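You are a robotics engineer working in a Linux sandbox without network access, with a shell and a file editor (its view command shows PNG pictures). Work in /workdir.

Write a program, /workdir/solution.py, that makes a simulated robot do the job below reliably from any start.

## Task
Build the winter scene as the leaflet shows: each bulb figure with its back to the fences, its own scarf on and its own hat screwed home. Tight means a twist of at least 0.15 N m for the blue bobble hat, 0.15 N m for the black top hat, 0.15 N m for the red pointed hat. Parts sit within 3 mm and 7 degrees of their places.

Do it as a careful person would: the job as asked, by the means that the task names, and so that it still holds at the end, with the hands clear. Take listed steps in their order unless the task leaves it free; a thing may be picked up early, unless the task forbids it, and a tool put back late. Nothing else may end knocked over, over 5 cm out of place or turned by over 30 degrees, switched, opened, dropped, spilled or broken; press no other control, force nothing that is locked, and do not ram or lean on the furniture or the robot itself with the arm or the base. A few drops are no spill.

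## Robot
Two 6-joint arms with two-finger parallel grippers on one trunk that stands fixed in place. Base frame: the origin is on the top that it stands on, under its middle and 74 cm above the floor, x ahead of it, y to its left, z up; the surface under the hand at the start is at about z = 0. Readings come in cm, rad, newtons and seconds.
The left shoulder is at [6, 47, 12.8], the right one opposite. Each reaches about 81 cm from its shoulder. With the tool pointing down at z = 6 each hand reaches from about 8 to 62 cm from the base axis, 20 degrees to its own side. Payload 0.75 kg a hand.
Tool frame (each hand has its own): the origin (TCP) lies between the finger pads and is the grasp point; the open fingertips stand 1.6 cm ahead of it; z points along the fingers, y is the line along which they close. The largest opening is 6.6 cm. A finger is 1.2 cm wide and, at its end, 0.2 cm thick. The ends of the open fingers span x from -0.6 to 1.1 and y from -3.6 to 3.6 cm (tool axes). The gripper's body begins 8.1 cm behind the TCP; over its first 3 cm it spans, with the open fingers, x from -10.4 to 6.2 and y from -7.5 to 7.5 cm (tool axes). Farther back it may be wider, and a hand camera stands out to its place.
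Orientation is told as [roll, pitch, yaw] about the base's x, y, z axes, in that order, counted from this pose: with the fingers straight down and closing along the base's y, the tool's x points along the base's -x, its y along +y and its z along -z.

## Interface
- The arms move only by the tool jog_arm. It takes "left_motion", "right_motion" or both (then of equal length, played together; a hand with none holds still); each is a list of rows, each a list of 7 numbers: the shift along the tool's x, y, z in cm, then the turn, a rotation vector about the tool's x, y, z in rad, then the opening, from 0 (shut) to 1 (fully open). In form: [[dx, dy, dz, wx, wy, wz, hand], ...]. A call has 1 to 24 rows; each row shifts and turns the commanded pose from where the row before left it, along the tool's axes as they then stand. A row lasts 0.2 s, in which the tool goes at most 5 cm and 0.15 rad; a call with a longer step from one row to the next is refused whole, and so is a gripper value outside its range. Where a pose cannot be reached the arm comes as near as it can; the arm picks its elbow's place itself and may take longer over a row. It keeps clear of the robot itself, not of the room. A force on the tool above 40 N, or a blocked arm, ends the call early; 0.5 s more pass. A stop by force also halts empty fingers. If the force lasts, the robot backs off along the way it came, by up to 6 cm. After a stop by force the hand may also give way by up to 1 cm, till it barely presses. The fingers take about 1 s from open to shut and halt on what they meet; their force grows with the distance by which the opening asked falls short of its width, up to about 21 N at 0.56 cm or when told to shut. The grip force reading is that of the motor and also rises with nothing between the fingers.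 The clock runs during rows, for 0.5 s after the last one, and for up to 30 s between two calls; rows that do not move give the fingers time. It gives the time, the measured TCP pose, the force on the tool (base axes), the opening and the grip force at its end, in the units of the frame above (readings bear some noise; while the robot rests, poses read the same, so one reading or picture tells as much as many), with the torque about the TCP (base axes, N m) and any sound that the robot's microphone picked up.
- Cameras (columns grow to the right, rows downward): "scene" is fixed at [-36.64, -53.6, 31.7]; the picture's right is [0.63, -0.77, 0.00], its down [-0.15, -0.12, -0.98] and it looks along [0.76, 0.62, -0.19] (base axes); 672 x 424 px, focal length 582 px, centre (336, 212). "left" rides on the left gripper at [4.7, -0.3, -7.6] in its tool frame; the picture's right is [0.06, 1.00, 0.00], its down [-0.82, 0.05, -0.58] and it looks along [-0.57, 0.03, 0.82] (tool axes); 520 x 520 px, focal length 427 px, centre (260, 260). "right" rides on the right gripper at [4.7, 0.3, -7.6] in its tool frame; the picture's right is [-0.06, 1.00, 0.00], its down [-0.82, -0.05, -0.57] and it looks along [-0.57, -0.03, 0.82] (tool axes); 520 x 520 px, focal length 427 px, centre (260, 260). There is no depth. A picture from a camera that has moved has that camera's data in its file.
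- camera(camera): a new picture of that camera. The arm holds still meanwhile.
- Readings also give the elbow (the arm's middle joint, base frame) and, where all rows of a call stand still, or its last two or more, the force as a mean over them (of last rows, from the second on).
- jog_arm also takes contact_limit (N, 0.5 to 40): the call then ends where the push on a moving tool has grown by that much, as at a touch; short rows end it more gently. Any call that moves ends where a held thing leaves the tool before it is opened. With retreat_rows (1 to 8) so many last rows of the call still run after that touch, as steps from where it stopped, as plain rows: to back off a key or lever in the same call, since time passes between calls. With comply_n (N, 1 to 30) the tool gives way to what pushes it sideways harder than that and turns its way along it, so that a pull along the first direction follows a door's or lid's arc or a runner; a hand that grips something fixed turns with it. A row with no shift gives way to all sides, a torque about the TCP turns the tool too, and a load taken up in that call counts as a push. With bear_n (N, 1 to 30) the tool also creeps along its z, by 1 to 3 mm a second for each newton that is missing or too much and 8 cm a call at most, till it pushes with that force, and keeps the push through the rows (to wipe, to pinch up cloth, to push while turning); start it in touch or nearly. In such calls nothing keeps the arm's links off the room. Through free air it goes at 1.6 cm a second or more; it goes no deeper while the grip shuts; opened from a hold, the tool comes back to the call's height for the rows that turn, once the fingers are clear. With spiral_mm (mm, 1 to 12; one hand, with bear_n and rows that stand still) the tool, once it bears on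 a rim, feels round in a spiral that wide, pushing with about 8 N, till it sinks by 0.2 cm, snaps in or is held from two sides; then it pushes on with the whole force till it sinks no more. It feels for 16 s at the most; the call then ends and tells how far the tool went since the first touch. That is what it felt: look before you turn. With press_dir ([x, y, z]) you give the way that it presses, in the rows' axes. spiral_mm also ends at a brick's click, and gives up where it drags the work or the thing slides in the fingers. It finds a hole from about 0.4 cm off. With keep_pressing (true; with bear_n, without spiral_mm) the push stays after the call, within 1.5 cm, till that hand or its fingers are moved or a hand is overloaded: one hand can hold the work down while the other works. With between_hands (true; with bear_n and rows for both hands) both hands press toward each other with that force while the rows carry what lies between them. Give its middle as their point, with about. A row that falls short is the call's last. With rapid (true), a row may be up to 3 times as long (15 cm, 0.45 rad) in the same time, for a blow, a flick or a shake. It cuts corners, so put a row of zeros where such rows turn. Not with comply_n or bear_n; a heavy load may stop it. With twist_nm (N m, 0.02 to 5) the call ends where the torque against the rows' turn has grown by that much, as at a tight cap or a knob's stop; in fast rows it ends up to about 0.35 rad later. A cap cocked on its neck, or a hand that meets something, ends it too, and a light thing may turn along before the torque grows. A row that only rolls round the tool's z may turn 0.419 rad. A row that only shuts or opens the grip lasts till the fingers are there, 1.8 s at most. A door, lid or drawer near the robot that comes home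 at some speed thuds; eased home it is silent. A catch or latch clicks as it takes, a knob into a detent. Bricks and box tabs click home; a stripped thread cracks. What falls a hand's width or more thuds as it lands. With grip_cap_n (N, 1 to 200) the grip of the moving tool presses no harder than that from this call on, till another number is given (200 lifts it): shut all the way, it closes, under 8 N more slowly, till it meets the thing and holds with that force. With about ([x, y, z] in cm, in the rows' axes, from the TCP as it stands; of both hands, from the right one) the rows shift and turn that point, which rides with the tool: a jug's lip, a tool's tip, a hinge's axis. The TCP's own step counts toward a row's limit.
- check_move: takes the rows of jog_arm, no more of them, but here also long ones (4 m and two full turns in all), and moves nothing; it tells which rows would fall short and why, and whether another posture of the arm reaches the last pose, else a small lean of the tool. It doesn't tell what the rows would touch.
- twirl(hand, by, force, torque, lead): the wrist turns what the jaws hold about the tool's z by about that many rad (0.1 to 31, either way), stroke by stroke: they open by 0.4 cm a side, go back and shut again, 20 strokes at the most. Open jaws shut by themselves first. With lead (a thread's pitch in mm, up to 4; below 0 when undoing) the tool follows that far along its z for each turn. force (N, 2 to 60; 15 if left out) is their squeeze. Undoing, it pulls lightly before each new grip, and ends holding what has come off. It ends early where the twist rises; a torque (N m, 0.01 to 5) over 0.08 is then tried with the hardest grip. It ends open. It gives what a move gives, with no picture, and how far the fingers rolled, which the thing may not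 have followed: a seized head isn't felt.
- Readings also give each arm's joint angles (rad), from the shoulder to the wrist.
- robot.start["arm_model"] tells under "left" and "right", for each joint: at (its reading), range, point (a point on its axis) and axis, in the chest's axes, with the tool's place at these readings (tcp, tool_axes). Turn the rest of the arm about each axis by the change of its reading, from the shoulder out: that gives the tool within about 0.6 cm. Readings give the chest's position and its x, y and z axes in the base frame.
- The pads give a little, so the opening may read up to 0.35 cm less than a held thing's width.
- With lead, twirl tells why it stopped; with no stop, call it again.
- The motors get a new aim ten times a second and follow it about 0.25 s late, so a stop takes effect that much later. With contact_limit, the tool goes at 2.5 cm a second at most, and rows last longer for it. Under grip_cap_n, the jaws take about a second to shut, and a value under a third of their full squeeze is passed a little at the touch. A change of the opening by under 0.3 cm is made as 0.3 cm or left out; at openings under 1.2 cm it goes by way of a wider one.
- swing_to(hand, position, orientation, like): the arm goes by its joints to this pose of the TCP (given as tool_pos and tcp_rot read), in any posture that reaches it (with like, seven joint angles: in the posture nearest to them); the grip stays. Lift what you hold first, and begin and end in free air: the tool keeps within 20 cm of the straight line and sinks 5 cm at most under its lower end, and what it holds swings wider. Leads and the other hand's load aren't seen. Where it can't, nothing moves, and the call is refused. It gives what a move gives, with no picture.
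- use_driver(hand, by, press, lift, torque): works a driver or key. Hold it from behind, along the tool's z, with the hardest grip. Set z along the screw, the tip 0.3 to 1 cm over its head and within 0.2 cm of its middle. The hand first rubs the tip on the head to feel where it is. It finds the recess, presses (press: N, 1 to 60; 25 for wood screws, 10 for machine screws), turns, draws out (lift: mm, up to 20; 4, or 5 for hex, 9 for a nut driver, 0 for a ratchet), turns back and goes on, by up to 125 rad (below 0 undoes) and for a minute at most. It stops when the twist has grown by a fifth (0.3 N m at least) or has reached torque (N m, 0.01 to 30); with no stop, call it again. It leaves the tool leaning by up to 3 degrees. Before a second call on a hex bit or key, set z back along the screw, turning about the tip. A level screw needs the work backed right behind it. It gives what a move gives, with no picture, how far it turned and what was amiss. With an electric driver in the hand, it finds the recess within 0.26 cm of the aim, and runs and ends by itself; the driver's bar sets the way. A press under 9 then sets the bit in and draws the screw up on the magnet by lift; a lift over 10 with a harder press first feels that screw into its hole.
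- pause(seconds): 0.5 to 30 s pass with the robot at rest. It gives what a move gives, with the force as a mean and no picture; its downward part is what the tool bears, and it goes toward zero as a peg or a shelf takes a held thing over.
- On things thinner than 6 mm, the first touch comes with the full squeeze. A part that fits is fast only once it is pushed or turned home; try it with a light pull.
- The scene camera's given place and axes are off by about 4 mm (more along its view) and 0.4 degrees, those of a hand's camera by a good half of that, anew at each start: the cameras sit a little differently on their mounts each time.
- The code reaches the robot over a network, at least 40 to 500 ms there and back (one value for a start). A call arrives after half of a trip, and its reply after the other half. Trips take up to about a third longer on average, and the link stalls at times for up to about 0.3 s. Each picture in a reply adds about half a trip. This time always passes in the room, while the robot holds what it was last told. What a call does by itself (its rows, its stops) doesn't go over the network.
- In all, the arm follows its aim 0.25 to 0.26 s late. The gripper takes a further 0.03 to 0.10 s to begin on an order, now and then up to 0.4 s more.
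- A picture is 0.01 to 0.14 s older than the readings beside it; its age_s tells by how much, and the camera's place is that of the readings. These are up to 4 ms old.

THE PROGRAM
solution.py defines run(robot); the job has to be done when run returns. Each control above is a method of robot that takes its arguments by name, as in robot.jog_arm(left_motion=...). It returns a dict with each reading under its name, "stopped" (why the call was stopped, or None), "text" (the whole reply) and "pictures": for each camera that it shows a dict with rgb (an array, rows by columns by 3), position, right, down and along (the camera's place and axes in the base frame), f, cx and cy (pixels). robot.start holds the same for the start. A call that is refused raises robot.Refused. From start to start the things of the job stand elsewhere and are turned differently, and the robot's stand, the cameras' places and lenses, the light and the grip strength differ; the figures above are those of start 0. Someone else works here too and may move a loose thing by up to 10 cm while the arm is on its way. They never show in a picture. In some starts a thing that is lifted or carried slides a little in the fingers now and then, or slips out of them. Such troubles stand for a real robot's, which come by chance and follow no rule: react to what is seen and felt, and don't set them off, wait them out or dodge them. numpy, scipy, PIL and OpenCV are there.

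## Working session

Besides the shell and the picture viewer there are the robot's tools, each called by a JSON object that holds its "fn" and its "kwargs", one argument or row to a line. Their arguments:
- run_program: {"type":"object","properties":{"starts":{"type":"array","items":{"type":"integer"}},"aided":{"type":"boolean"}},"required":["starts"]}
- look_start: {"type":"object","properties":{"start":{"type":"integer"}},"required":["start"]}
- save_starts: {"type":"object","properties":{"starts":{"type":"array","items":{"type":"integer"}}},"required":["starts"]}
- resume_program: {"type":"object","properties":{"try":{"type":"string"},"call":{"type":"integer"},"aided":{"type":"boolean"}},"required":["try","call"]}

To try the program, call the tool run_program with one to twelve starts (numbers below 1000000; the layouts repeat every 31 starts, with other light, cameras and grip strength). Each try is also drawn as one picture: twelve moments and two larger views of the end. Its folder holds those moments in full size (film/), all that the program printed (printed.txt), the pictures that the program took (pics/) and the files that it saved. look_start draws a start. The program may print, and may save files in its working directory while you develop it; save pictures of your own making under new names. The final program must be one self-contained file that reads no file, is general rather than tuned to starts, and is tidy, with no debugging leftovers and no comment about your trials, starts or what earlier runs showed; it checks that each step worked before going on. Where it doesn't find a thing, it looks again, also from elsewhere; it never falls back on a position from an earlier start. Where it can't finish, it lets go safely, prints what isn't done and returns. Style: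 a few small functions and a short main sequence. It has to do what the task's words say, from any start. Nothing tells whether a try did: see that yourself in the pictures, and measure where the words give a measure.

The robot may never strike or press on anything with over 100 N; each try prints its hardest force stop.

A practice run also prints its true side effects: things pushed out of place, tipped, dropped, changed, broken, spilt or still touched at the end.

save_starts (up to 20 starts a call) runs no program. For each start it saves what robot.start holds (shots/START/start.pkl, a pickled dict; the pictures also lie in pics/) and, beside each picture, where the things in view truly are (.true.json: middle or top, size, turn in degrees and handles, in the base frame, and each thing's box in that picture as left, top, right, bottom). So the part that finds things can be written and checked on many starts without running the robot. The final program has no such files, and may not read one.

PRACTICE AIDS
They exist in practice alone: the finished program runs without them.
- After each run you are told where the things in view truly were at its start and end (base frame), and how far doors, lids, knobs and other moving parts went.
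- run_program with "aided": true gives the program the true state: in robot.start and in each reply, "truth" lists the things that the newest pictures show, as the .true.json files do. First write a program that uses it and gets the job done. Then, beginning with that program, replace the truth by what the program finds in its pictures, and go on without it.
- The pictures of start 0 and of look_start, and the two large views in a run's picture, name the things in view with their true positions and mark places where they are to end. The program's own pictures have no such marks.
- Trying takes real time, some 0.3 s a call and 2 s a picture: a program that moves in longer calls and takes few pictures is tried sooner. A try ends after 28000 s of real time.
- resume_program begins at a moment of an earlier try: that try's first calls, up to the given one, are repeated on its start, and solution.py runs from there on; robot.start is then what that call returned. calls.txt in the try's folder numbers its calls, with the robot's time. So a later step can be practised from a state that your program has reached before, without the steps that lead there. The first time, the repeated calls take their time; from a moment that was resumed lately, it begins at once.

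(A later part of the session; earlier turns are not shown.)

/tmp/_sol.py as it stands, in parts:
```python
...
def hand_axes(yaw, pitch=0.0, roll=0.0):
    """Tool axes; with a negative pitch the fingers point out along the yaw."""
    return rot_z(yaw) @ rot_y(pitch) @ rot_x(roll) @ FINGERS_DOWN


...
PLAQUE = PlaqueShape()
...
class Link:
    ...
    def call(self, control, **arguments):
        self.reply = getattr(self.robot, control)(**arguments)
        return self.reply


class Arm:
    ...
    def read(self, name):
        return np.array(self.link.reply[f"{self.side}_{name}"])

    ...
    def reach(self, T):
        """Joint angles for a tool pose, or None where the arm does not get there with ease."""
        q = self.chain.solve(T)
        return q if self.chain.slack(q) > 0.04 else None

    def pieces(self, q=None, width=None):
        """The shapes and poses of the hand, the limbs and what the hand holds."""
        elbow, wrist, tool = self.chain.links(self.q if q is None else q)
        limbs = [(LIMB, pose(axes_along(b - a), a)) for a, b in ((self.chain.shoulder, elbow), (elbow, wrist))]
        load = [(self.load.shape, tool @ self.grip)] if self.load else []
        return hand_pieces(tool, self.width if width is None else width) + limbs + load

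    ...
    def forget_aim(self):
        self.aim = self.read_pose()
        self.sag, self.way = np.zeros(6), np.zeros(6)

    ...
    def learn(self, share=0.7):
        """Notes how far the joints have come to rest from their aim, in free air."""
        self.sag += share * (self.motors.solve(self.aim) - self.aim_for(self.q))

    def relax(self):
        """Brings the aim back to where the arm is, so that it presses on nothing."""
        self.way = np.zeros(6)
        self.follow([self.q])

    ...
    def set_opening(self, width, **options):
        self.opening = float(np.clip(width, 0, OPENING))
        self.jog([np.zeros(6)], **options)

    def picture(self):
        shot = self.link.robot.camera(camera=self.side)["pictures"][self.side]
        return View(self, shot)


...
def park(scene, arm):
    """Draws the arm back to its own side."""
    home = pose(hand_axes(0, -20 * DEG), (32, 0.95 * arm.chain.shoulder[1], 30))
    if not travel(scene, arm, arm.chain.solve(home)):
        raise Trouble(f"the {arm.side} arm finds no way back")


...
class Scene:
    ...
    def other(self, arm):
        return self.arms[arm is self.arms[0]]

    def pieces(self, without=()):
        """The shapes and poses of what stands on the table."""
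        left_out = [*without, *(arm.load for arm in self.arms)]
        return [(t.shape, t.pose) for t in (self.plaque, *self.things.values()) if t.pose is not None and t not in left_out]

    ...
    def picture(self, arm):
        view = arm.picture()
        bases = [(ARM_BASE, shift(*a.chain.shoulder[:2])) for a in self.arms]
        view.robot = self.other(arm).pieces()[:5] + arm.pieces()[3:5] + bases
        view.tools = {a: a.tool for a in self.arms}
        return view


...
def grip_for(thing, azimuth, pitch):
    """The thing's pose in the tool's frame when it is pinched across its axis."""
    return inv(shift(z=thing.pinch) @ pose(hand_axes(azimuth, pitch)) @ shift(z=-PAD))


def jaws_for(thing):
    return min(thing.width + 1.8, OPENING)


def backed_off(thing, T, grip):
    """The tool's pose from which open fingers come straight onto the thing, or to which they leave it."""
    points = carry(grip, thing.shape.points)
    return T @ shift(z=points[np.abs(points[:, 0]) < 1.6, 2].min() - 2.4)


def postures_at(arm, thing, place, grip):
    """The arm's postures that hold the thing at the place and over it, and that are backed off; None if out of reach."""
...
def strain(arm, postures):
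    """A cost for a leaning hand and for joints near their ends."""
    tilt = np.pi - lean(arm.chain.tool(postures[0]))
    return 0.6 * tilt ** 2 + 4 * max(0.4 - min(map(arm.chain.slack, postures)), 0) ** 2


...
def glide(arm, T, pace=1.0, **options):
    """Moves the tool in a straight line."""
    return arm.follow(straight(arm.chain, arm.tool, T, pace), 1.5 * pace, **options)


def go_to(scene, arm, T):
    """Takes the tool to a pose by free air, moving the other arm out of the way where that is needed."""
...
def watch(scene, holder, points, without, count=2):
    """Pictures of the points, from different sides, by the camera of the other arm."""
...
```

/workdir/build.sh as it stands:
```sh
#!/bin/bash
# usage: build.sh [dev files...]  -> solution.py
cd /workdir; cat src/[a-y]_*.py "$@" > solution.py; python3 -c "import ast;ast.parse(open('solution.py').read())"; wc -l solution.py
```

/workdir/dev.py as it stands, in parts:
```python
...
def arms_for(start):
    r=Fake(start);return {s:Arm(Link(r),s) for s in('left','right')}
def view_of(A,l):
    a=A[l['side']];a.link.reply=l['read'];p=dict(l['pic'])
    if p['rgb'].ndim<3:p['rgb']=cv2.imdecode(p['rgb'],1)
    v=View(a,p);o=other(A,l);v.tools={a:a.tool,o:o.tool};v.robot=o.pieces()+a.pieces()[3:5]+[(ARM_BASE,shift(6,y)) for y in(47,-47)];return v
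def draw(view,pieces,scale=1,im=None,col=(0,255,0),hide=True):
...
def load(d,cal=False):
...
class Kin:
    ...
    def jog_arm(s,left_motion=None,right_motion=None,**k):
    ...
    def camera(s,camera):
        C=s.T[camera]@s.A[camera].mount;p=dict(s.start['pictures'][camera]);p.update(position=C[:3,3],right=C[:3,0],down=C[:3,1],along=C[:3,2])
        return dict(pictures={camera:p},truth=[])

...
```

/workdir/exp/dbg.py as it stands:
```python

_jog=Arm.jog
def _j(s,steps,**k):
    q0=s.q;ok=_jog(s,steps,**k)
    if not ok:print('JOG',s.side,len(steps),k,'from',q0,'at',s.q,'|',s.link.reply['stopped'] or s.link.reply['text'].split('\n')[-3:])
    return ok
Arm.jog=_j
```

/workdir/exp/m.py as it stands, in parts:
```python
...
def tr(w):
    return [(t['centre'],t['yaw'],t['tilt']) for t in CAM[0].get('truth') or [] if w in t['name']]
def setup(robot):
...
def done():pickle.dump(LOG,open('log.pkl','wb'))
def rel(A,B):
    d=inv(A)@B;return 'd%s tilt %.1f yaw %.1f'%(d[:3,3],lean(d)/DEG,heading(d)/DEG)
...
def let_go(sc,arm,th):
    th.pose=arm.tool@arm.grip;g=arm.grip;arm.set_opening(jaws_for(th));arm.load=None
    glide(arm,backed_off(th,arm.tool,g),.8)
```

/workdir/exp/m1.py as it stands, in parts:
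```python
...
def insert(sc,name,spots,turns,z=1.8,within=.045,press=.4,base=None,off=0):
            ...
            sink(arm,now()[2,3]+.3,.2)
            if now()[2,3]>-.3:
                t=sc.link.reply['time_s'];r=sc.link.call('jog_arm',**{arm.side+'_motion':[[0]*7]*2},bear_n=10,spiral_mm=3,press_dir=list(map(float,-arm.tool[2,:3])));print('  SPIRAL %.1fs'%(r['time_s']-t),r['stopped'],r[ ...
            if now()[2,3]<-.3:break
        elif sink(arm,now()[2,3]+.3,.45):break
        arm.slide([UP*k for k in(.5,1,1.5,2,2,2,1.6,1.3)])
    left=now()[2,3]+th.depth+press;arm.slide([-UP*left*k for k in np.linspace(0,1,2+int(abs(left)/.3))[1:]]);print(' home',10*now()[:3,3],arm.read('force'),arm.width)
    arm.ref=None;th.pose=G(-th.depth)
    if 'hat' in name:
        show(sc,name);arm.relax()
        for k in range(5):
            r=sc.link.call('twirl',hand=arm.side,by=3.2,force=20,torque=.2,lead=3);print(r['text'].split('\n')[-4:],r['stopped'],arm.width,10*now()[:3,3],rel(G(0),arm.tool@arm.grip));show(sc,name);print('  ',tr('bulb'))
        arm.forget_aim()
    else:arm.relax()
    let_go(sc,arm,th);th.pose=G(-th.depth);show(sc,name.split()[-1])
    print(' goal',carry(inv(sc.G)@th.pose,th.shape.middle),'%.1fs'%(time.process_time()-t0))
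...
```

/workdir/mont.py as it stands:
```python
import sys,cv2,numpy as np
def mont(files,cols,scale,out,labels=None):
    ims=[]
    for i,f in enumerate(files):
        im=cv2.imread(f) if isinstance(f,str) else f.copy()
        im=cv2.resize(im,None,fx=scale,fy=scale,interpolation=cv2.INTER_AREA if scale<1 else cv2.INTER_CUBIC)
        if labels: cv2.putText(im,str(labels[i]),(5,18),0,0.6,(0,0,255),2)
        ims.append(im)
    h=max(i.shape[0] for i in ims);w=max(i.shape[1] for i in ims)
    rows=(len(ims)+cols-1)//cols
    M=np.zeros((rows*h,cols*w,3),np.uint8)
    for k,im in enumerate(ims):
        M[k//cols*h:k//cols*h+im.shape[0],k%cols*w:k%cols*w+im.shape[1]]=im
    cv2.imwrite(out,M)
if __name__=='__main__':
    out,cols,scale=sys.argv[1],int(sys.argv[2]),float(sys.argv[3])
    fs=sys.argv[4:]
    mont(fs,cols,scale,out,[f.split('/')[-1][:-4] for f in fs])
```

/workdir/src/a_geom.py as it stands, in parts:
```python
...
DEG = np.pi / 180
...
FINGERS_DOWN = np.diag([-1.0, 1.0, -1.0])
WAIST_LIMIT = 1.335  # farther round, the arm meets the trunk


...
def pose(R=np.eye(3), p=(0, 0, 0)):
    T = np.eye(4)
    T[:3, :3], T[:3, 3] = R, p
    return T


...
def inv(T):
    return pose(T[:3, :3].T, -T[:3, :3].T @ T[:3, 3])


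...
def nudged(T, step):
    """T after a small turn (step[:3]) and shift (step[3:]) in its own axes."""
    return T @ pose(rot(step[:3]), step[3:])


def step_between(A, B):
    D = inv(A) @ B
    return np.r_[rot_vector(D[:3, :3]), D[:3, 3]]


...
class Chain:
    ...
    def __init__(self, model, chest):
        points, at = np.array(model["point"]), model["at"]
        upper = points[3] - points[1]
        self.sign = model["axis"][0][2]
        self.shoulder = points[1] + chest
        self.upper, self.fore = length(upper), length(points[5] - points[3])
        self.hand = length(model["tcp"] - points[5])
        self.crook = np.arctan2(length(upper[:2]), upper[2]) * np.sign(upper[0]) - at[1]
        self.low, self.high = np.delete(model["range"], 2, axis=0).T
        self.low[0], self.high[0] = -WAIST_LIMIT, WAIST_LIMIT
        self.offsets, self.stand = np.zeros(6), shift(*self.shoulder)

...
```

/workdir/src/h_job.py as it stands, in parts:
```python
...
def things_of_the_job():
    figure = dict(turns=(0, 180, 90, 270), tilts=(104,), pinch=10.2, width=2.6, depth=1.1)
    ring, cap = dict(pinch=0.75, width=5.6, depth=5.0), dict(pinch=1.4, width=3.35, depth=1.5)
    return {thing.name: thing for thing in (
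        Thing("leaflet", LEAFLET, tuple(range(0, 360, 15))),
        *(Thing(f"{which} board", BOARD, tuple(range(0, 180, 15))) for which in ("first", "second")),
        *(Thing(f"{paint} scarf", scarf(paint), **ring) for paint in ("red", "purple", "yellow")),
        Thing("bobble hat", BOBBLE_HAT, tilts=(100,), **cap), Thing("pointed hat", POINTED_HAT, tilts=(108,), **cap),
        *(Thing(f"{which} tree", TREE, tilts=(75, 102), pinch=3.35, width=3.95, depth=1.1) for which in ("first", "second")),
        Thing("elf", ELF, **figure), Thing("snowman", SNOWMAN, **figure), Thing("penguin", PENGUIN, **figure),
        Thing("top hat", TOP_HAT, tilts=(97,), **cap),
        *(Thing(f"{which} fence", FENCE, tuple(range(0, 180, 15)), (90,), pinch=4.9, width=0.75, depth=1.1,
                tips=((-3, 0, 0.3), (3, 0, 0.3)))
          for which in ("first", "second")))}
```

```bash
cd /workdir && python3 - <<'E'
p='src/a_geom.py';s=open(p).read()
s=s.replace('''WAIST_LIMIT = 1.335  # farther round, the arm meets the trunk
''','''WAIST_LIMIT, BACK_LIMIT = 1.335, -0.55  # farther round or farther back, the arm meets the robot's body
''')
s=s.replace('''        self.low[0], self.high[0] = -WAIST_LIMIT, WAIST_LIMIT
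''','''        self.low[:2], self.high[0] = (-WAIST_LIMIT, BACK_LIMIT), WAIST_LIMIT
''')
open(p,'w').write(s)
p='src/h_job.py';s=open(p).read()
s=s.replace("depth=5.0), dict(pinch=1.4, width=3.35, depth=1.5)","depth=5.3), dict(pinch=1.4, width=3.35, depth=1.4)")
open(p,'w').write(s)
p='exp/m1.py';s=open(p).read()
a=s.index("    if 'hat' in name:");b=s.index("    let_go(sc,arm,th)")
s=s[:a]+"    arm.relax()\n"+s[b:]
open(p,'w').write(s)
E
cat > exp/m4.py <<'E'
def screw(sc,name,base,**kw):
    th=sc.things[name];base=sc.things[base];best=None
    for a in sc.arms:
        for az in range(0,360,20):
            g=grip_for(th,az*DEG,0);qs=postures_at(a,th,th.pose,g)
            if qs:
                c=strain(a,qs)+.1*abs(qs[0][5])
                if best is None or c<best[0]:best=(c,a,g)
    c,arm,grip=best;sc.last=sc.other(arm);park(sc,sc.last);arm.ref=None
    T=th.pose@inv(grip);before=backed_off(th,T,grip);arm.set_opening(jaws_for(th));go_to(sc,arm,before)
    for k in(.6,.3):glide(arm,nudged(T,k*step_between(T,before)),.7,still=1);arm.learn()
    glide(arm,T,.7,still=1);print('at',rel(T,arm.tool),arm.q)
    V=watch(sc,arm,[th.middle],[th,base],1);print(tr('hat'),tr('bulb'))
    for k in range(6):
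        t=sc.link.reply['time_s'];r=sc.link.call('twirl',hand=arm.side,**kw);print('%.0fs'%(r['time_s']-t),r['text'].split('\n')[-3:],r['stopped'],arm.width,rel(T,arm.tool),arm.q,arm.read('ft_torque'),r.get('sound'),[k for k in r if 'left' not in k and 'right' not in k] if k==0 else '');sc.picture(sc.last);print('  ',tr('hat'),tr('bulb'),tr('plaque'))
        if r['stopped']:
            kw['stops']=kw.get('stops',0)+1
            if kw.pop('stops') and k and 0:break
    arm.forget_aim();arm.set_opening(jaws_for(th));glide(arm,backed_off(th,arm.tool,grip),.8)
def run(robot):
    sc=setup(robot);B=('penguin','snowman','elf')
    try:
        insert(sc,'snowman',[PLAQUE.POCKETS[1]],(0,));insert(sc,'elf',[PLAQUE.POCKETS[2]],(0,))
        insert(sc,'red scarf',[(0,0)],range(0,360,20),11.5,.15,.3,'snowman')
        insert(sc,'top hat',[(0,0)],range(0,360,20),11.5,.07,.3,'snowman')
        screw(sc,'top hat','snowman',by=3.2,force=15,torque=.2,lead=3)
        insert(sc,'bobble hat',[(0,0)],range(0,360,20),11.5,.07,.3,'elf')
        screw(sc,'bobble hat','elf',by=6.4,force=15,torque=.3,lead=3)
    finally:done()
E
./build.sh exp/dbg.py exp/m.py exp/m1.py exp/m4.py
```

```text
1507 solution.py
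```

{"fn": "run_program", "kwargs": {
  "starts": [3],
  "aided": true
}}

```text
start 3: the program crashed; ended at 396 s after 146 calls; force stops 0; side effects: snow hat0 is still touched; picture: runs/031_start3/film.png
truly, at the start (base frame, cm): pale blue plaque middle [24.1, 12.6, 0.9], turned -7.0 degrees; penguin bulb middle [44.7, 37.3, 6.6], turned -92.0 degrees; yellow scarf ring middle [31.0, -30.3, 2.0], turned 90.0 degrees; snowman bulb middle [44.4, 29.8, 6.6], turned -2.0 degrees; red scarf ring middle [31.0, -14.7, 2.0], turned 90.0 degrees; elf bulb middle [45.0, 44.8, 6.6], turned -92.0 degrees; purple scarf ring middle [31.0, -22.5, 2.0], turned 90.0 degrees; wooden fir tree middle [36.0, 45.7, 5.7], turned 88.0 degrees; craft stick fence middle [29.0, 44.0, 4.0], turned -92.0 degrees; wooden fir tree middle [32.9, 27.2, 5.7], turned -120.0 degrees; craft stick fence middle [28.4, 32.0, 4.0], turned -92.0 degrees; blue bobble hat middle [49.7, -29.8, 3.1], turned 16.0 degrees; black top hat middle [40.1, -29.9, 2.5], turned 3.0 degrees; red pointed hat middle [48.3, -14.0, 2.2], turned 66.0 degrees; hat board middle [37.0, -22.5, 0.8], turned -90.0 degrees; figure board middle [37.7, 37.6, 1.2], turned -92.0 degrees
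truly, at the end (base frame, cm): pale blue plaque middle [24.1, 12.6, 0.9], turned -7.0 degrees; penguin bulb middle [44.7, 37.3, 6.6], turned -92.0 degrees; yellow scarf ring middle [31.0, -30.3, 2.0], turned 90.0 degrees; snowman bulb middle [23.7, 9.8, 6.5], turned -6.0 degrees; red scarf ring middle [23.5, 9.6, 7.5], turned 84.0 degrees; elf bulb middle [32.6, 8.7, 6.5], turned -7.0 degrees; purple scarf ring middle [31.0, -22.5, 2.0], turned 90.0 degrees; wooden fir tree middle [36.0, 45.7, 5.7], turned 88.0 degrees; craft stick fence middle [29.0, 44.0, 4.0], turned -92.0 degrees; wooden fir tree middle [32.9, 27.2, 5.7], turned -120.0 degrees; craft stick fence middle [28.4, 32.0, 4.0], turned -92.0 degrees; blue bobble hat middle [49.3, -29.6, 5.6], turned 9.0 degrees; black top hat middle [23.7, 9.8, 12.2], turned 112.0 degrees; red pointed hat middle [48.3, -14.0, 2.2], turned 66.0 degrees; hat board middle [37.0, -22.5, 0.8], turned -90.0 degrees; yellow t-shirt middle [43.2, -46.9, 3.1], its own corners (two of the hem, then the upper outer ends) [[44.3, -50.1, 0.9], [45.0, -47.5, 0.1], [51.8, -41.1, 0.1], [33.2, -49.6, 0.2]], the middle of its top edge [41.5, -42.5, 0.2], 21% lying open
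Traceback (most recent call last):
  File "solution.py", line 1505, in run
    insert(sc,'bobble hat',[(0,0)],range(0,360,20),11.5,.07,.3,'elf')
    ~~~~~~^^^^^^^^^^^^^^^^^^^^^^^^^^^^^^^^^^^^^^^^^^^^^^^^^^^^^^^^^^^
  File "solution.py", line 1444, in insert
    go_to(sc,arm,T(1 if ring else 1.8));glide(arm,T(.7 if ring else 1),.4,still=1);arm.learn()
    ~~~~~^^^^^^^^^^^^^^^^^^^^^^^^^^^^^^
  File "solution.py", line 1261, in go_to
    park(scene, scene.other(arm))
    ~~~~^^^^^^^^^^^^^^^^^^^^^^^^^
  File "solution.py", line 917, in park
    raise Trouble(f"the {arm.side} arm finds no way back")
<run_path>.Trouble: the left arm finds no way back
```

```bash
cd /workdir && grep -v "^    s" runs/031_start3/out.txt | cut -c1-420 | tail -n +13
```

```text
 home [  1.52  -0.95 -10.74] [ 3.  -2.1 11.8] 2.44
  truth [([32.6, 8.7, 6.5], -7.0, 0)] [([24.1, 12.6, 0.9], -7.0, 0)]
 goal [32.66  8.68  6.46] 2.1s
red scarf right 1.18 pitch 10 1.2s
 grip 5.64 d[ 0.09 -0.12  0.18] tilt 0.1 yaw -0.4
 views [(8, array([ 2., 17.,  7.])), (9, array([21.,  8.,  8.])), (10, array([ 0.,  3., 10.]))] fit 110 0.5 d[-0.02  0.1   0.14] tilt 1.7 yaw -0.0 | base d[ 0.05 -0.   -0.02] tilt 0.5 yaw -0.0
  truth err [-0.35 -0.06  0.95] yaw -1.4 tilt 1 2.1
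  ring [-0.33  0.72  0.73] [ 5.8 19.   2.7]
  ring [  0.99  -2.1  -10.58] [ 6.9 18.5  2.6]
  ring [ -0.46   1.18 -24.56] [ 6.1 18.1  1.6]
 home [  0.32  -0.35 -51.96] [ 5.4 15.6  2.3] 5.64
  truth [([31.0, -30.3, 2.0], 90.0, 0), ([23.7, 9.8, 7.4], 74.0, 2), ([31.0, -22.5, 2.0], 90.0, 0)] [([24.1, 12.6, 0.9], -7.0, 0)]
 goal [23.77  9.82  7.37] 3.2s
top hat right 1.14 pitch 20 0.8s
 grip 3.32 d[ 0.09 -0.12  0.01] tilt 0.1 yaw -0.1
 views [(12, array([-2., 16., 11.])), (13, array([23.,  9.,  4.])), (14, array([-1.,  2., 11.]))] fit 107 0.61 d[-0.15 -0.04  0.24] tilt 0.6 yaw 0.0 | base d[-0.01 -0.02  0.01] tilt 0.2 yaw 0.0
  truth err [ 0.09 -0.51  0.17] yaw 1.0 tilt 1 1.0
 home [  0.61  -0.41 -14.87] [ 6.6 16.3  2.3] 3.32
  truth [([49.7, -29.8, 3.1], 16.0, 0), ([23.7, 9.8, 12.5], 12.0, 0), ([48.3, -14.0, 2.2], 66.0, 111)] [([24.1, 12.6, 0.9], -7.0, 0)]
 goal [23.78  9.81 12.5 ] 3.2s
at d[-0.12 -0.04  0.01] tilt 0.1 yaw -0.2 [ 1.14  0.22  1.62 -0.02  1.3  -0.04]
[([49.7, -29.8, 3.1], 16.0, 0), ([23.7, 9.8, 12.5], 12.0, 0), ([48.3, -14.0, 2.2], 66.0, 111), ([37.0, -22.5, 0.8], -90.0, 0)] [([44.7, 37.3, 6.6], -92.0, 0), ([23.7, 9.8, 6.5], -7.0, 0), ([32.6, 8.7, 6.5], -7.0, 0)]
60s ['chest axes: [[1.0, 0.0, 0.0], [0.0, 1.0, 0.0], [0.0, 0.0, 1.0]]', 'fingers rolled: 3.194', 'strokes: 4'] None 6.6 d[-0.15 -0.09  1.62] tilt 1.2 yaw 86.4 [ 1.14  0.25  1.64 -0.04  1.27 -1.54] [ 0.08 -0.01  0.06] None ['stopped', 'text', 'time_s', 'chest position', 'chest axes', 'fingers rolled', 'strokes', 'truth', 'pictures']
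   [([49.7, -29.8, 3.1], 16.0, 0), ([23.7, 9.8, 12.3], 166.0, 0), ([48.3, -14.0, 2.2], 66.0, 111), ([37.0, -22.5, 0.8], -90.0, 0)] [([44.7, 37.3, 6.6], -92.0, 0), ([23.7, 9.8, 6.5], -9.0, 0), ([32.6, 8.7, 6.5], -7.0, 0)] [([24.1, 12.6, 0.9], -7.0, 0)]
60s ['fingers rolled: 1.082', 'strokes: 3', 'stopped: the grip shut on nothing'] the grip shut on nothing 4.24 d[-0.12 -0.11  3.62] tilt 3.0 yaw 174.1 [ 1.15  0.29  1.65 -0.06  1.25 -3.05] [-0.05 -0.02  0.06] None 
   [([49.7, -29.8, 3.1], 16.0, 0), ([23.4, 9.6, 12.2], 112.0, 2), ([48.3, -14.0, 2.2], 66.0, 111), ([37.0, -22.5, 0.8], -90.0, 0)] [([44.7, 37.3, 6.6], -92.0, 0), ([23.6, 9.7, 6.5], -6.0, 2), ([32.6, 8.7, 6.5], -7.0, 0)] [([24.1, 12.6, 0.9], -7.0, 0)]
2s ['fingers rolled: 0.0', 'strokes: 0', 'stopped: the jaws are shut, and hold nothing'] the jaws are shut, and hold nothing 4.08 d[-0.07  0.1   3.51] tilt 3.2 yaw 173.9 [ 1.15  0.29  1.65 -0.06  1.25 -3.05] [-0.07 -0.03 -0.08] None 
   [([49.7, -29.8, 3.1], 16.0, 0), ([23.7, 9.8, 12.2], 112.0, 0), ([48.3, -14.0, 2.2], 66.0, 111), ([37.0, -22.5, 0.8], -90.0, 0)] [([44.7, 37.3, 6.6], -92.0, 0), ([23.7, 9.8, 6.4], -6.0, 0), ([32.6, 8.7, 6.5], -7.0, 0)] [([24.1, 12.6, 0.9], -7.0, 0)]
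2s ['fingers rolled: 0.0', 'strokes: 0', 'stopped: the jaws are shut, and hold nothing'] the jaws are shut, and hold nothing 4.0 d[-0.06  0.12  3.45] tilt 3.2 yaw 173.8 [ 1.15  0.28  1.65 -0.06  1.25 -3.05] [ 0.09 -0.03 -0.01] None 
   [([49.7, -29.8, 3.1], 16.0, 0), ([23.7, 9.8, 12.2], 112.0, 0), ([48.3, -14.0, 2.2], 66.0, 111), ([37.0, -22.5, 0.8], -90.0, 0)] [([44.7, 37.3, 6.6], -92.0, 0), ([23.7, 9.8, 6.4], -6.0, 0), ([32.6, 8.7, 6.5], -7.0, 0)] [([24.1, 12.6, 0.9], -7.0, 0)]
2s ['fingers rolled: 0.0', 'strokes: 0', 'stopped: the jaws are shut, and hold nothing'] the jaws are shut, and hold nothing 3.96 d[-0.08  0.14  3.4 ] tilt 3.2 yaw 173.8 [ 1.15  0.28  1.65 -0.06  1.25 -3.05] [ 0.06 -0.06  0.02] None 
   [([49.7, -29.8, 3.1], 16.0, 0), ([23.8, 9.8, 12.2], 112.0, 1), ([48.3, -14.0, 2.2], 66.0, 111), ([37.0, -22.5, 0.8], -90.0, 0)] [([44.7, 37.3, 6.6], -92.0, 0), ([23.7, 9.8, 6.5], -6.0, 1), ([32.6, 8.7, 6.5], -7.0, 0)] [([24.1, 12.6, 0.9], -7.0, 0)]
2s ['fingers rolled: 0.0', 'strokes: 0', 'stopped: the jaws are shut, and hold nothing'] the jaws are shut, and hold nothing 3.92 d[-0.11  0.13  3.35] tilt 3.1 yaw 173.9 [ 1.15  0.28  1.65 -0.06  1.25 -3.05] [ 0.02 -0.13 -0.05] None 
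   [([49.7, -29.8, 3.1], 16.0, 0), ([23.8, 9.8, 12.2], 112.0, 1), ([48.3, -14.0, 2.2], 66.0, 111), ([37.0, -22.5, 0.8], -90.0, 0)] [([44.7, 37.3, 6.6], -92.0, 0), ([23.7, 9.8, 6.5], -6.0, 1), ([32.6, 8.7, 6.5], -7.0, 0)] [([24.1, 12.6, 0.9], -7.0, 0)]
bobble hat right 0.98 pitch 20 0.7s
 grip 3.32 d[ 0.21 -0.07 -0.09] tilt 0.5 yaw -0.1
```

```bash
cd /workdir && grep -n -B4 -A2 twirl runs/031_start3/calls.txt | head -12; cat > exp/t6.py <<'E'
def run(robot):
    import sys
    sys.stdout=open('out.txt','w',buffering=1);np.set_printoptions(precision=3,suppress=True,linewidth=170)
    def tr():
        T=robot.camera(camera='right')['truth'];return [(t['name'][:9],t['centre'],t['yaw'],t['tilt']) for t in T if any(w in t['name'] for w in('top hat','snowman','plaque'))]
    def jog(rows,**k):
        r=robot.jog_arm(left_motion=rows,**k);print('%.1f'%r['time_s'],r['stopped'],r['left_tool_pos'],'q6',r['left_joint angles'][-1],'w',r['left_grip_width'],r['left_grip_force'],'tq',r['left_ft_torque'],'f',r['left_force'],[l for l in r['text'].split('\n') if 'sound' in l or 'hear' in l]);return r
    op=5.15/6.6
    jog([[0,0,0,0,0,-.4,op]]*3);print(tr())
    for s in range(6):
        jog([[0,0,0,0,0,0,0]]);n=0
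        for k in range(4):
            r=jog([[0,0,.005,0,0,.1,0]]*8,twist_nm=.25);n+=1;print('   ',tr())
            if r['stopped']:break
        if r['stopped']:
            for k in range(8):
                jog([[0,0,0,0,0,.03,0]]*2+[[0,0,0,0,0,0,0]]*3);print('   ',tr())
            jog([[0,0,0,0,0,0,op]]);print(tr());break
        jog([[0,0,0,0,0,0,op]]);jog([[0,0,0,0,0,-.4,op]]*8);print(tr())
E
./build.sh exp/t6.py
```

```text
121-121 237.2 s jog_arm
122-122 238.2 s jog_arm
123-123 242.9 s jog_arm
124-124 243.1 s camera
125:125 303.2 s twirl
126-126 303.4 s camera
127:127 363.6 s twirl
128-128 363.8 s camera
129:129 366.1 s twirl
130-130 366.3 s camera
131:131 368.6 s twirl
132-132 368.8 s camera
1376 solution.py
```

{"fn": "resume_program", "kwargs": {
  "try": "031_start3",
  "call": 124,
  "aided": true
}}

```text
start 3: the program ran to its end; ended at 324 s after 65 calls; force stops 0; side effects: none; picture: runs/032_start3/film.png
truly, at the start (base frame, cm): pale blue plaque middle [24.1, 12.6, 0.9], turned -7.0 degrees; penguin bulb middle [44.7, 37.3, 6.6], turned -92.0 degrees; yellow scarf ring middle [31.0, -30.3, 2.0], turned 90.0 degrees; snowman bulb middle [44.4, 29.8, 6.6], turned -2.0 degrees; red scarf ring middle [31.0, -14.7, 2.0], turned 90.0 degrees; elf bulb middle [45.0, 44.8, 6.6], turned -92.0 degrees; purple scarf ring middle [31.0, -22.5, 2.0], turned 90.0 degrees; wooden fir tree middle [36.0, 45.7, 5.7], turned 88.0 degrees; craft stick fence middle [29.0, 44.0, 4.0], turned -92.0 degrees; wooden fir tree middle [32.9, 27.2, 5.7], turned -120.0 degrees; craft stick fence middle [28.4, 32.0, 4.0], turned -92.0 degrees; blue bobble hat middle [49.7, -29.8, 3.1], turned 16.0 degrees; black top hat middle [40.1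, -29.9, 2.5], turned 3.0 degrees; red pointed hat middle [48.3, -14.0, 2.2], turned 66.0 degrees; hat board middle [37.0, -22.5, 0.8], turned -90.0 degrees; figure board middle [37.7, 37.6, 1.2], turned -92.0 degrees
truly, at the end (base frame, cm): pale blue plaque middle [24.1, 12.6, 0.9], turned -8.0 degrees; penguin bulb middle [44.7, 37.3, 6.6], turned -92.0 degrees; yellow scarf ring middle [31.0, -30.3, 2.0], turned 90.0 degrees; snowman bulb middle [22.4, 10.1, 6.7], turned -8.0 degrees; red scarf ring middle [21.9, 10.2, 7.6], turned 72.0 degrees; elf bulb middle [32.6, 8.7, 6.5], turned -8.0 degrees; purple scarf ring middle [31.0, -22.5, 2.0], turned 90.0 degrees; wooden fir tree middle [36.0, 45.7, 5.7], turned 88.0 degrees; craft stick fence middle [29.0, 44.0, 4.0], turned -92.0 degrees; wooden fir tree middle [32.9, 27.2, 5.7], turned -120.0 degrees; craft stick fence middle [28.4, 32.0, 4.0], turned -92.0 degrees; blue bobble hat middle [49.7, -29.8, 3.1], turned 16.0 degrees; black top hat middle [21.1, 10.3, 11.8], turned 12.0 degrees; red pointed hat middle [48.3, -14.0, 2.2], turned 66.0 degrees; hat board middle [37.0, -22.5, 0.8], turned -90.0 degrees; figure board middle [37.7, 37.6, 1.2], turned -92.0 degrees
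```

```bash
cd /workdir && ls runs | tail -2; cut -c1-260 runs/032*/out.txt
```

```text
031_start3
032_start3
244.5 None [23.9, 9.79, 12.54] q6 1.147 w 5.16 0.0 tq [0.05, -0.04, -0.06] f [0.3, -0.3, 0.9] []
[('pale blue', [24.1, 12.6, 0.9], -7.0, 0), ('snowman b', [23.7, 9.8, 6.5], -7.0, 0), ('black top', [23.7, 9.8, 12.5], 12.0, 0)]
246.4 None [23.91, 9.82, 12.52] q6 1.159 w 3.96 32.9 tq [-0.01, -0.07, -0.01] f [-0.6, 0.9, 1.1] []
250.0 None [23.96, 9.69, 12.52] q6 0.368 w 3.32 33.3 tq [-0.04, 0.07, 0.06] f [-0.6, -1.4, 4.0] []
    [('pale blue', [24.1, 12.6, 0.9], -7.0, 0), ('snowman b', [23.7, 9.9, 6.5], -9.0, 1), ('black top', [23.7, 10.1, 12.4], -45.0, 1)]
252.5 None [23.84, 9.64, 12.53] q6 -0.429 w 3.32 33.0 tq [0.06, 0.07, 0.07] f [-0.3, -3.4, 3.8] []
    [('pale blue', [24.1, 12.6, 0.9], -7.0, 0), ('snowman b', [23.8, 10.0, 6.5], -9.0, 1), ('black top', [23.8, 10.1, 12.4], -91.0, 1)]
255.1 None [23.71, 9.64, 12.45] q6 -1.227 w 3.32 32.6 tq [0.1, 0.03, 0.14] f [-1.8, -0.4, 5.5] []
    [('pale blue', [24.1, 12.6, 0.9], -7.0, 0), ('snowman b', [23.8, 9.9, 6.5], -9.0, 1), ('black top', [23.9, 10.0, 12.3], -137.0, 1)]
257.7 None [23.68, 9.72, 12.43] q6 -2.03 w 3.32 32.8 tq [0.09, 0.03, 0.1] f [0.2, -1.3, 4.6] []
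    [('pale blue', [24.1, 12.6, 0.9], -7.0, 0), ('snowman b', [23.8, 9.8, 6.5], -8.0, 1), ('black top', [24.0, 9.8, 12.3], 177.0, 1)]
259.9 None [23.61, 9.73, 12.43] q6 -2.032 w 5.12 0.2 tq [-0.09, -0.09, 0.02] f [-2.3, 3.0, -1.5] []
262.2 None [23.88, 9.73, 12.26] q6 1.145 w 5.12 0.1 tq [0.1, -0.04, -0.04] f [0.4, 0.3, 2.2] []
[('pale blue', [24.1, 12.6, 0.9], -7.0, 0), ('snowman b', [23.7, 9.8, 6.5], -8.0, 0), ('black top', [23.7, 9.8, 12.3], 177.0, 0)]
264.1 None [23.93, 9.75, 12.24] q6 1.164 w 4.0 32.9 tq [0.14, 0.14, -0.06] f [-0.6, -2.3, 3.3] []
266.8 None [23.92, 9.75, 12.23] q6 0.374 w 4.0 32.6 tq [0.05, 0.1, 0.08] f [0.1, -2.4, 4.8] []
    [('pale blue', [24.1, 12.6, 0.9], -7.0, 0), ('snowman b', [23.7, 10.0, 6.5], -8.0, 1), ('black top', [23.7, 10.0, 12.3], 137.0, 1)]
269.4 None [23.88, 9.75, 12.19] q6 -0.424 w 4.0 32.6 tq [0.07, 0.07, 0.11] f [-0.7, -2.8, 4.0] []
    [('pale blue', [24.1, 12.6, 0.9], -7.0, 0), ('snowman b', [23.8, 10.0, 6.5], -9.0, 1), ('black top', [23.9, 10.1, 12.2], 91.0, 1)]
272.0 None [23.87, 9.73, 12.16] q6 -1.229 w 4.0 32.8 tq [0.17, 0.07, 0.14] f [1.1, -3.8, 5.3] []
    [('pale blue', [24.1, 12.6, 0.9], -7.0, 0), ('snowman b', [23.9, 9.9, 6.5], -9.0, 2), ('black top', [24.0, 10.0, 12.2], 45.0, 2)]
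274.6 None [23.87, 9.73, 12.12] q6 -2.033 w 4.0 33.0 tq [0.08, 0.09, 0.15] f [-1.9, -0.5, 3.8] []
    [('pale blue', [24.1, 12.6, 0.9], -7.0, 0), ('snowman b', [23.9, 9.8, 6.5], -9.0, 2), ('black top', [24.1, 9.8, 12.1], -1.0, 2)]
275.9 None [23.88, 9.75, 12.01] q6 -2.035 w 5.2 0.1 tq [-0.03, 0.04, 0.06] f [-0.9, 1.0, 1.3] []
278.2 None [23.88, 9.88, 11.85] q6 1.148 w 5.2 0.0 tq [0.03, -0.01, -0.06] f [-1.6, 1.5, 1.1] []
[('pale blue', [24.1, 12.6, 0.9], -7.0, 0), ('snowman b', [23.7, 9.8, 6.5], -9.0, 0), ('black top', [23.7, 9.8, 12.1], 0.0, 0)]
279.6 None [23.86, 9.86, 11.84] q6 1.161 w 4.0 33.9 tq [-0.05, 0.1, -0.07] f [-0.8, 1.6, 0.0] []
282.7 None [23.88, 9.83, 11.82] q6 0.375 w 4.0 32.7 tq [-0.15, 0.0, 0.12] f [-1.3, 2.1, 0.7] []
    [('pale blue', [24.1, 12.6, 0.9], -7.0, 0), ('snowman b', [23.8, 9.9, 6.5], -10.0, 1), ('black top', [23.8, 10.0, 12.1], -44.0, 1)]
285.3 None [23.91, 9.84, 11.75] q6 -0.422 w 4.0 32.4 tq [0.16, 0.21, 0.13] f [0.4, -3.2, 4.6] []
    [('pale blue', [24.1, 12.6, 0.9], -7.0, 0), ('snowman b', [23.8, 9.9, 6.5], -10.0, 1), ('black top', [23.9, 10.1, 12.0], -90.0, 1)]
287.9 None [23.94, 9.8, 11.72] q6 -1.222 w 4.0 32.6 tq [-0.07, 0.06, 0.12] f [-1.0, 0.9, 1.9] []
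    [('pale blue', [24.1, 12.6, 0.9], -7.0, 0), ('snowman b', [23.8, 9.9, 6.5], -10.0, 2), ('black top', [24.0, 10.0, 12.0], -135.0, 2)]
290.4 None [23.97, 9.73, 11.67] q6 -2.028 w 4.0 33.2 tq [0.0, 0.05, 0.08] f [0.7, -2.0, 2.6] []
    [('pale blue', [24.1, 12.6, 0.9], -7.0, 0), ('snowman b', [23.9, 9.8, 6.5], -9.0, 2), ('black top', [24.0, 9.8, 12.0], 178.0, 2)]
291.8 None [24.0, 9.77, 11.65] q6 -2.03 w 5.2 0.1 tq [-0.1, 0.0, 0.01] f [0.0, 0.0, 1.0] []
294.1 None [23.91, 9.8, 11.49] q6 1.148 w 5.2 0.0 tq [0.1, -0.02, -0.08] f [1.2, -2.1, 1.6] []
[('pale blue', [24.1, 12.6, 0.9], -7.0, 0), ('snowman b', [23.7, 9.9, 6.5], -9.0, 0), ('black top', [23.7, 9.9, 11.9], 179.0, 0)]
296.2 None [23.9, 9.83, 11.48] q6 1.161 w 4.0 32.9 tq [-0.31, -0.07, -0.15] f [-1.2, 3.5, -0.1] []
298.5 None [23.88, 9.77, 11.44] q6 0.372 w 4.0 33.0 tq [0.14, 0.14, 0.14] f [0.3, -2.9, 3.1] []
    [('pale blue', [24.1, 12.6, 0.9], -7.0, 0), ('snowman b', [23.7, 9.9, 6.5], -9.0, 1), ('black top', [23.8, 10.0, 11.9], 137.0, 1)]
301.1 None [23.86, 9.8, 11.43] q6 -0.429 w 4.0 32.9 tq [-0.17, -0.01, 0.1] f [-2.0, 1.2, 1.0] []
    [('pale blue', [24.1, 12.6, 0.9], -7.0, 0), ('snowman b', [23.8, 10.0, 6.5], -10.0, 1), ('black top', [23.8, 10.1, 11.9], 91.0, 1)]
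303.7 None [23.88, 9.77, 11.36] q6 -1.225 w 4.0 32.7 tq [0.3, 0.19, 0.1] f [1.3, -3.8, 6.5] []
    [('pale blue', [24.1, 12.6, 0.9], -7.0, 0), ('snowman b', [23.8, 9.9, 6.5], -9.0, 2), ('black top', [24.0, 10.0, 11.8], 45.0, 2)]
306.6 stopped in row 8 (left hand): the torque grew by the amount asked; the commanded pose is now the measured one [23.91, 9.75, 11.32] q6 -1.885 w 4.0 33.3 tq [-0.07, -0.14, -0.03] f [-1.0, 2.5, -0.3] []
    [('pale blue', [24.1, 12.6, 0.9], -7.0, 0), ('snowman b', [23.8, 9.9, 6.5], -10.0, 1), ('black top', [24.0, 9.9, 11.8], 10.0, 1)]
308.6 None [23.89, 9.78, 11.33] q6 -1.911 w 4.0 32.9 tq [-0.18, -0.03, 0.63] f [-2.8, 3.9, -0.1] []
    [('pale blue', [24.1, 12.7, 0.9], -8.0, 0), ('snowman b', [23.8, 9.9, 6.5], -11.0, 1), ('black top', [23.9, 9.9, 11.8], 9.0, 1)]
310.6 None [23.98, 9.76, 11.33] q6 -1.972 w 4.04 33.3 tq [0.12, 0.13, 0.66] f [0.5, -2.4, 2.2] []
    [('pale blue', [24.1, 12.6, 0.9], -8.0, 0), ('snowman b', [23.8, 9.9, 6.5], -11.0, 1), ('black top', [23.9, 9.8, 11.8], 8.0, 1)]
312.6 None [24.02, 9.8, 11.33] q6 -2.033 w 4.08 33.6 tq [-0.18, -0.07, 0.52] f [-1.8, 4.1, -0.5] []
    [('pale blue', [24.1, 12.6, 0.9], -8.0, 0), ('snowman b', [23.8, 9.9, 6.5], -11.0, 1), ('black top', [23.8, 9.9, 11.8], 9.0, 1)]
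314.5 None [24.08, 9.83, 11.32] q6 -2.096 w 4.08 32.9 tq [-0.16, -0.01, 0.52] f [-0.2, 1.5, 0.2] []
    [('pale blue', [24.1, 12.6, 0.9], -8.0, 0), ('snowman b', [23.7, 9.9, 6.5], -11.0, 0), ('black top', [23.7, 9.9, 11.8], 9.0, 0)]
316.1 stopped in row 3 (left hand): the held thing left the tool; the commanded pose is now the measured one [24.15, 9.73, 11.31] q6 -2.169 w 0.0 24.8 tq [-0.06, -0.06, 0.05] f [0.9, -0.1, -0.1] []
    [('pale blue', [24.1, 12.6, 0.9], -8.0, 0), ('snowman b', [22.5, 10.2, 6.6], -8.0, 14), ('black top', [21.2, 10.4, 11.8], 12.0, 14)]
318.1 None [24.21, 9.72, 11.33] q6 -2.225 w 0.0 25.2 tq [-0.06, -0.05, 0.07] f [0.2, -0.3, 0.3] []
    [('pale blue', [24.1, 12.6, 0.9], -8.0, 0), ('snowman b', [22.5, 10.1, 6.7], -8.0, 14), ('black top', [21.3, 10.4, 11.8], 12.0, 14)]
320.1 None [24.16, 9.7, 11.33] q6 -2.286 w 0.0 24.8 tq [-0.05, -0.06, 0.1] f [1.1, -1.0, -0.7] []
    [('pale blue', [24.1, 12.6, 0.9], -8.0, 0), ('snowman b', [22.5, 10.1, 6.7], -8.0, 14), ('black top', [21.2, 10.4, 11.8], 12.0, 14)]
322.1 None [24.16, 9.72, 11.33] q6 -2.346 w 0.0 25.6 tq [-0.05, -0.06, 0.07] f [-1.9, 2.3, -1.0] []
    [('pale blue', [24.1, 12.6, 0.9], -8.0, 0), ('snowman b', [22.5, 10.1, 6.7], -8.0, 14), ('black top', [21.2, 10.4, 11.8], 12.0, 14)]
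323.9 None [24.21, 9.71, 11.32] q6 -2.351 w 5.16 0.1 tq [-0.09, -0.09, 0.0] f [-0.4, 0.2, 0.0] []
[('pale blue', [24.1, 12.6, 0.9], -8.0, 0), ('snowman b', [22.4, 10.1, 6.7], -8.0, 15), ('black top', [21.1, 10.3, 11.8], 12.0, 15)]
```

```bash
cd /workdir && cat > _c.py <<'E'
from dev import *
A,log,c=load('runs/029_start3');ims=[]
for i in(44,45,49,53,4,24):
    v=view_of(A,log[i]);o=other(A,log[i]);im=draw(v,o.pieces()[:3],1);g=np.clip((im/255.)**.55*255,0,255).astype(np.uint8);ims.append(g);print(i,o.width)
mont(ims,3,1,'v/a.png')
E
python3 _c.py
```

```text
44 0.72
45 0.72
49 3.84
53 3.84
4 2.44
24 3.44
```

View /workdir/v/a.png

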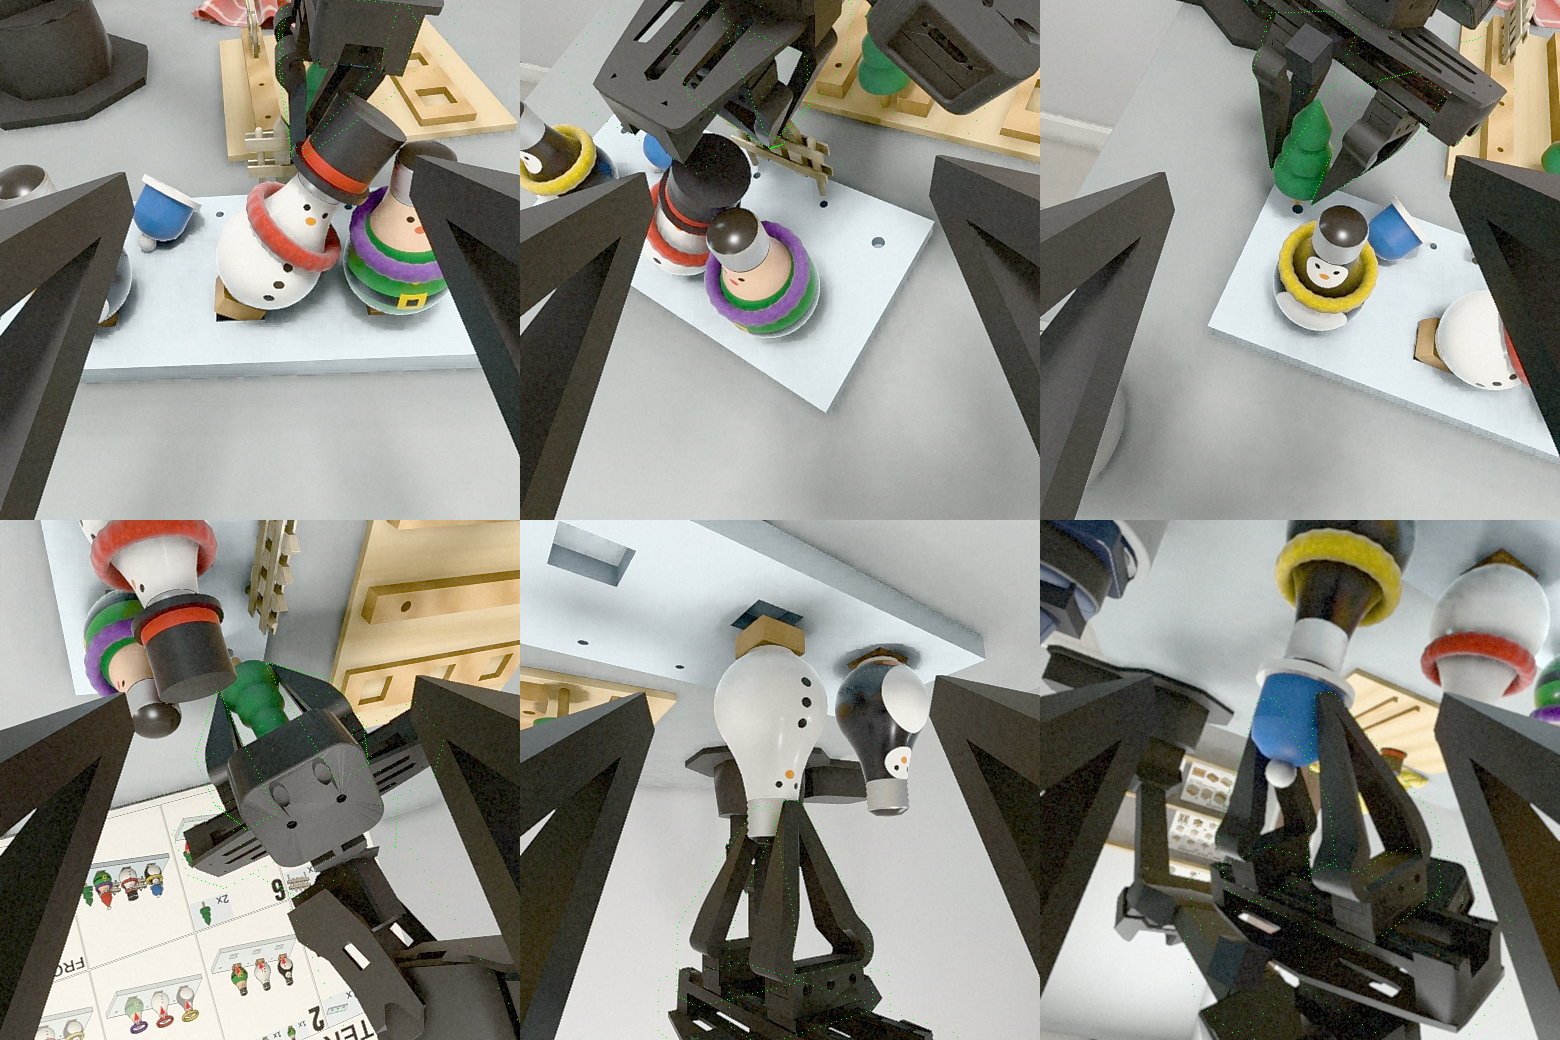

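```bash
cd /workdir && cat > _c.py <<'E'
from dev import *
st=pickle.load(open('shots/0/start.pkl','rb'));A=arms_for(st);a=A['left'];c=a.chain;print(c.upper,c.fore,c.hand,c.crook,c.shoulder)
for z in(3,6,11,13.3,15,17,19.5,22):
    out=[]
    for tilt in(0,3,6,10):
        r=max(r for r in np.arange(30,70,.1) if a.reach(pose(hand_axes(0,-tilt*DEG),c.shoulder*[1,1,0]+[r,0,z])) is not None);out.append(round(r,1))
    print(z,out)
for n in range(31):
    T=[]
    for g in glob.glob(f'shots/{n}/pics/*.true.json'):
        j=json.load(open(g));T+=j if isinstance(j,list) else j.get('things',j)
    D={(t['name'],tuple(np.round(t['centre']))):t for t in T}
    print(n,[(t['name'].split()[-2][:5],t['centre'],t['yaw'],t['tilt']) for t in D.values() if t.get('tilt',0)>5 and 'shirt' not in t['name']])
E
python3 _c.py
```

```text
30.59332280089889 29.99818827862776 19.974759072389332 0.19593343021581994 [ 5.98 47.01 12.79]
3 [np.float64(59.2), np.float64(60.3), np.float64(61.3), np.float64(62.8)]
6 [np.float64(58.6), np.float64(59.7), np.float64(60.8), np.float64(62.2)]
11 [np.float64(57.3), np.float64(58.3), np.float64(59.4), np.float64(60.9)]
13.3 [np.float64(56.5), np.float64(57.6), np.float64(58.6), np.float64(60.1)]
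15 [np.float64(55.9), np.float64(56.9), np.float64(58.0), np.float64(59.5)]
17 [np.float64(55.0), np.float64(56.1), np.float64(57.2), np.float64(58.6)]
19.5 [np.float64(53.9), np.float64(54.9), np.float64(56.0), np.float64(57.5)]
22 [np.float64(52.6), np.float64(53.6), np.float64(54.7), np.float64(56.2)]
0 [('top', [23.2, -10.2, 2.2], 83.0, 14), ('point', [42.3, -12.0, 2.2], 80.0, 109)]
1 [('point', [46.5, -14.9, 1.7], -51.0, 97)]
2 [('bobbl', [52.6, -29.2, 2.8], -68.0, 15), ('top', [44.8, -20.2, 2.3], 82.0, 17), ('point', [38.8, -29.0, 2.2], -102.0, 109)]
3 [('point', [48.3, -14.0, 2.2], 66.0, 111)]
4 [('elf', [59.9, 45.0, 2.6], -88.0, 104), ('point', [42.4, -18.6, 2.2], 21.0, 109)]
5 [('bobbl', [50.5, -16.4, 2.8], -88.0, 18), ('point', [41.1, -21.1, 2.2], 112.0, 109)]
6 [('top', [50.8, -39.5, 2.3], -14.0, 20), ('point', [50.0, -29.3, 2.0], 150.0, 119)]
7 [('bobbl', [51.1, -22.5, 2.9], 78.0, 19), ('point', [44.1, -14.6, 2.2], -24.0, 109)]
8 [('fir', [27.2, 45.3, 4.8], -151.0, 71), ('point', [34.0, -33.2, 2.2], 172.0, 109)]
9 []
10 [('point', [49.5, -16.4, 2.0], 46.0, 118)]
11 [('point', [47.2, -6.9, 2.0], 156.0, 118)]
12 [('fir', [28.2, 17.3, 1.8], -93.0, 101), ('bobbl', [51.4, -29.4, 2.8], -7.0, 16), ('point', [48.4, -15.2, 2.2], 14.0, 109)]
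13 [('bobbl', [24.4, -11.9, 2.9], 71.0, 20), ('point', [38.6, -32.4, 2.2], -29.0, 109)]
14 [('pengu', [56.8, 47.9, 2.6], 72.0, 104), ('elf', [57.0, 53.6, 2.6], 86.0, 104), ('top', [45.9, -26.0, 2.3], 117.0, 18), ('point', [33.9, -9.4, 2.2], -160.0, 109)]
15 [('bobbl', [22.7, -13.1, 2.8], 83.0, 16), ('point', [37.2, -17.2, 2.2], -123.0, 109)]
16 [('point', [39.3, -26.4, 2.2], 19.0, 109)]
17 [('point', [39.1, -10.1, 1.7], -23.0, 97)]
18 [('point', [46.9, -13.6, 1.4], 65.0, 109)]
19 [('point', [38.6, -16.9, 2.2], -171.0, 109)]
20 [('point', [47.3, -10.1, 2.2], 25.0, 109)]
21 [('point', [39.9, -6.1, 2.2], 10.0, 109)]
22 [('snowm', [46.8, 15.6, 2.6], -162.0, 104), ('point', [38.5, -14.1, 2.2], -167.0, 109)]
23 [('elf', [62.1, 36.0, 2.6], 39.0, 104), ('point', [46.5, -26.3, 2.2], -122.0, 109)]
24 [('fir', [39.9, 44.5, 2.6], -123.0, 101), ('point', [46.8, -16.8, 2.2], -34.0, 109)]
25 [('point', [47.7, -19.9, 2.2], -94.0, 109)]
26 [('point', [43.3, -19.1, 2.2], -65.0, 109)]
27 [('point', [17.6, -17.5, 1.4], -22.0, 109)]
28 [('point', [38.5, -14.1, 1.7], -23.0, 97)]
29 [('bobbl', [50.9, -24.7, 2.9], 115.0, 21), ('point', [39.3, -19.1, 2.2], -8.0, 109)]
30 [('fir', [21.3, 21.4, 1.7], 77.0, 101), ('point', [37.1, -20.6, 2.2], 2.0, 109)]
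```

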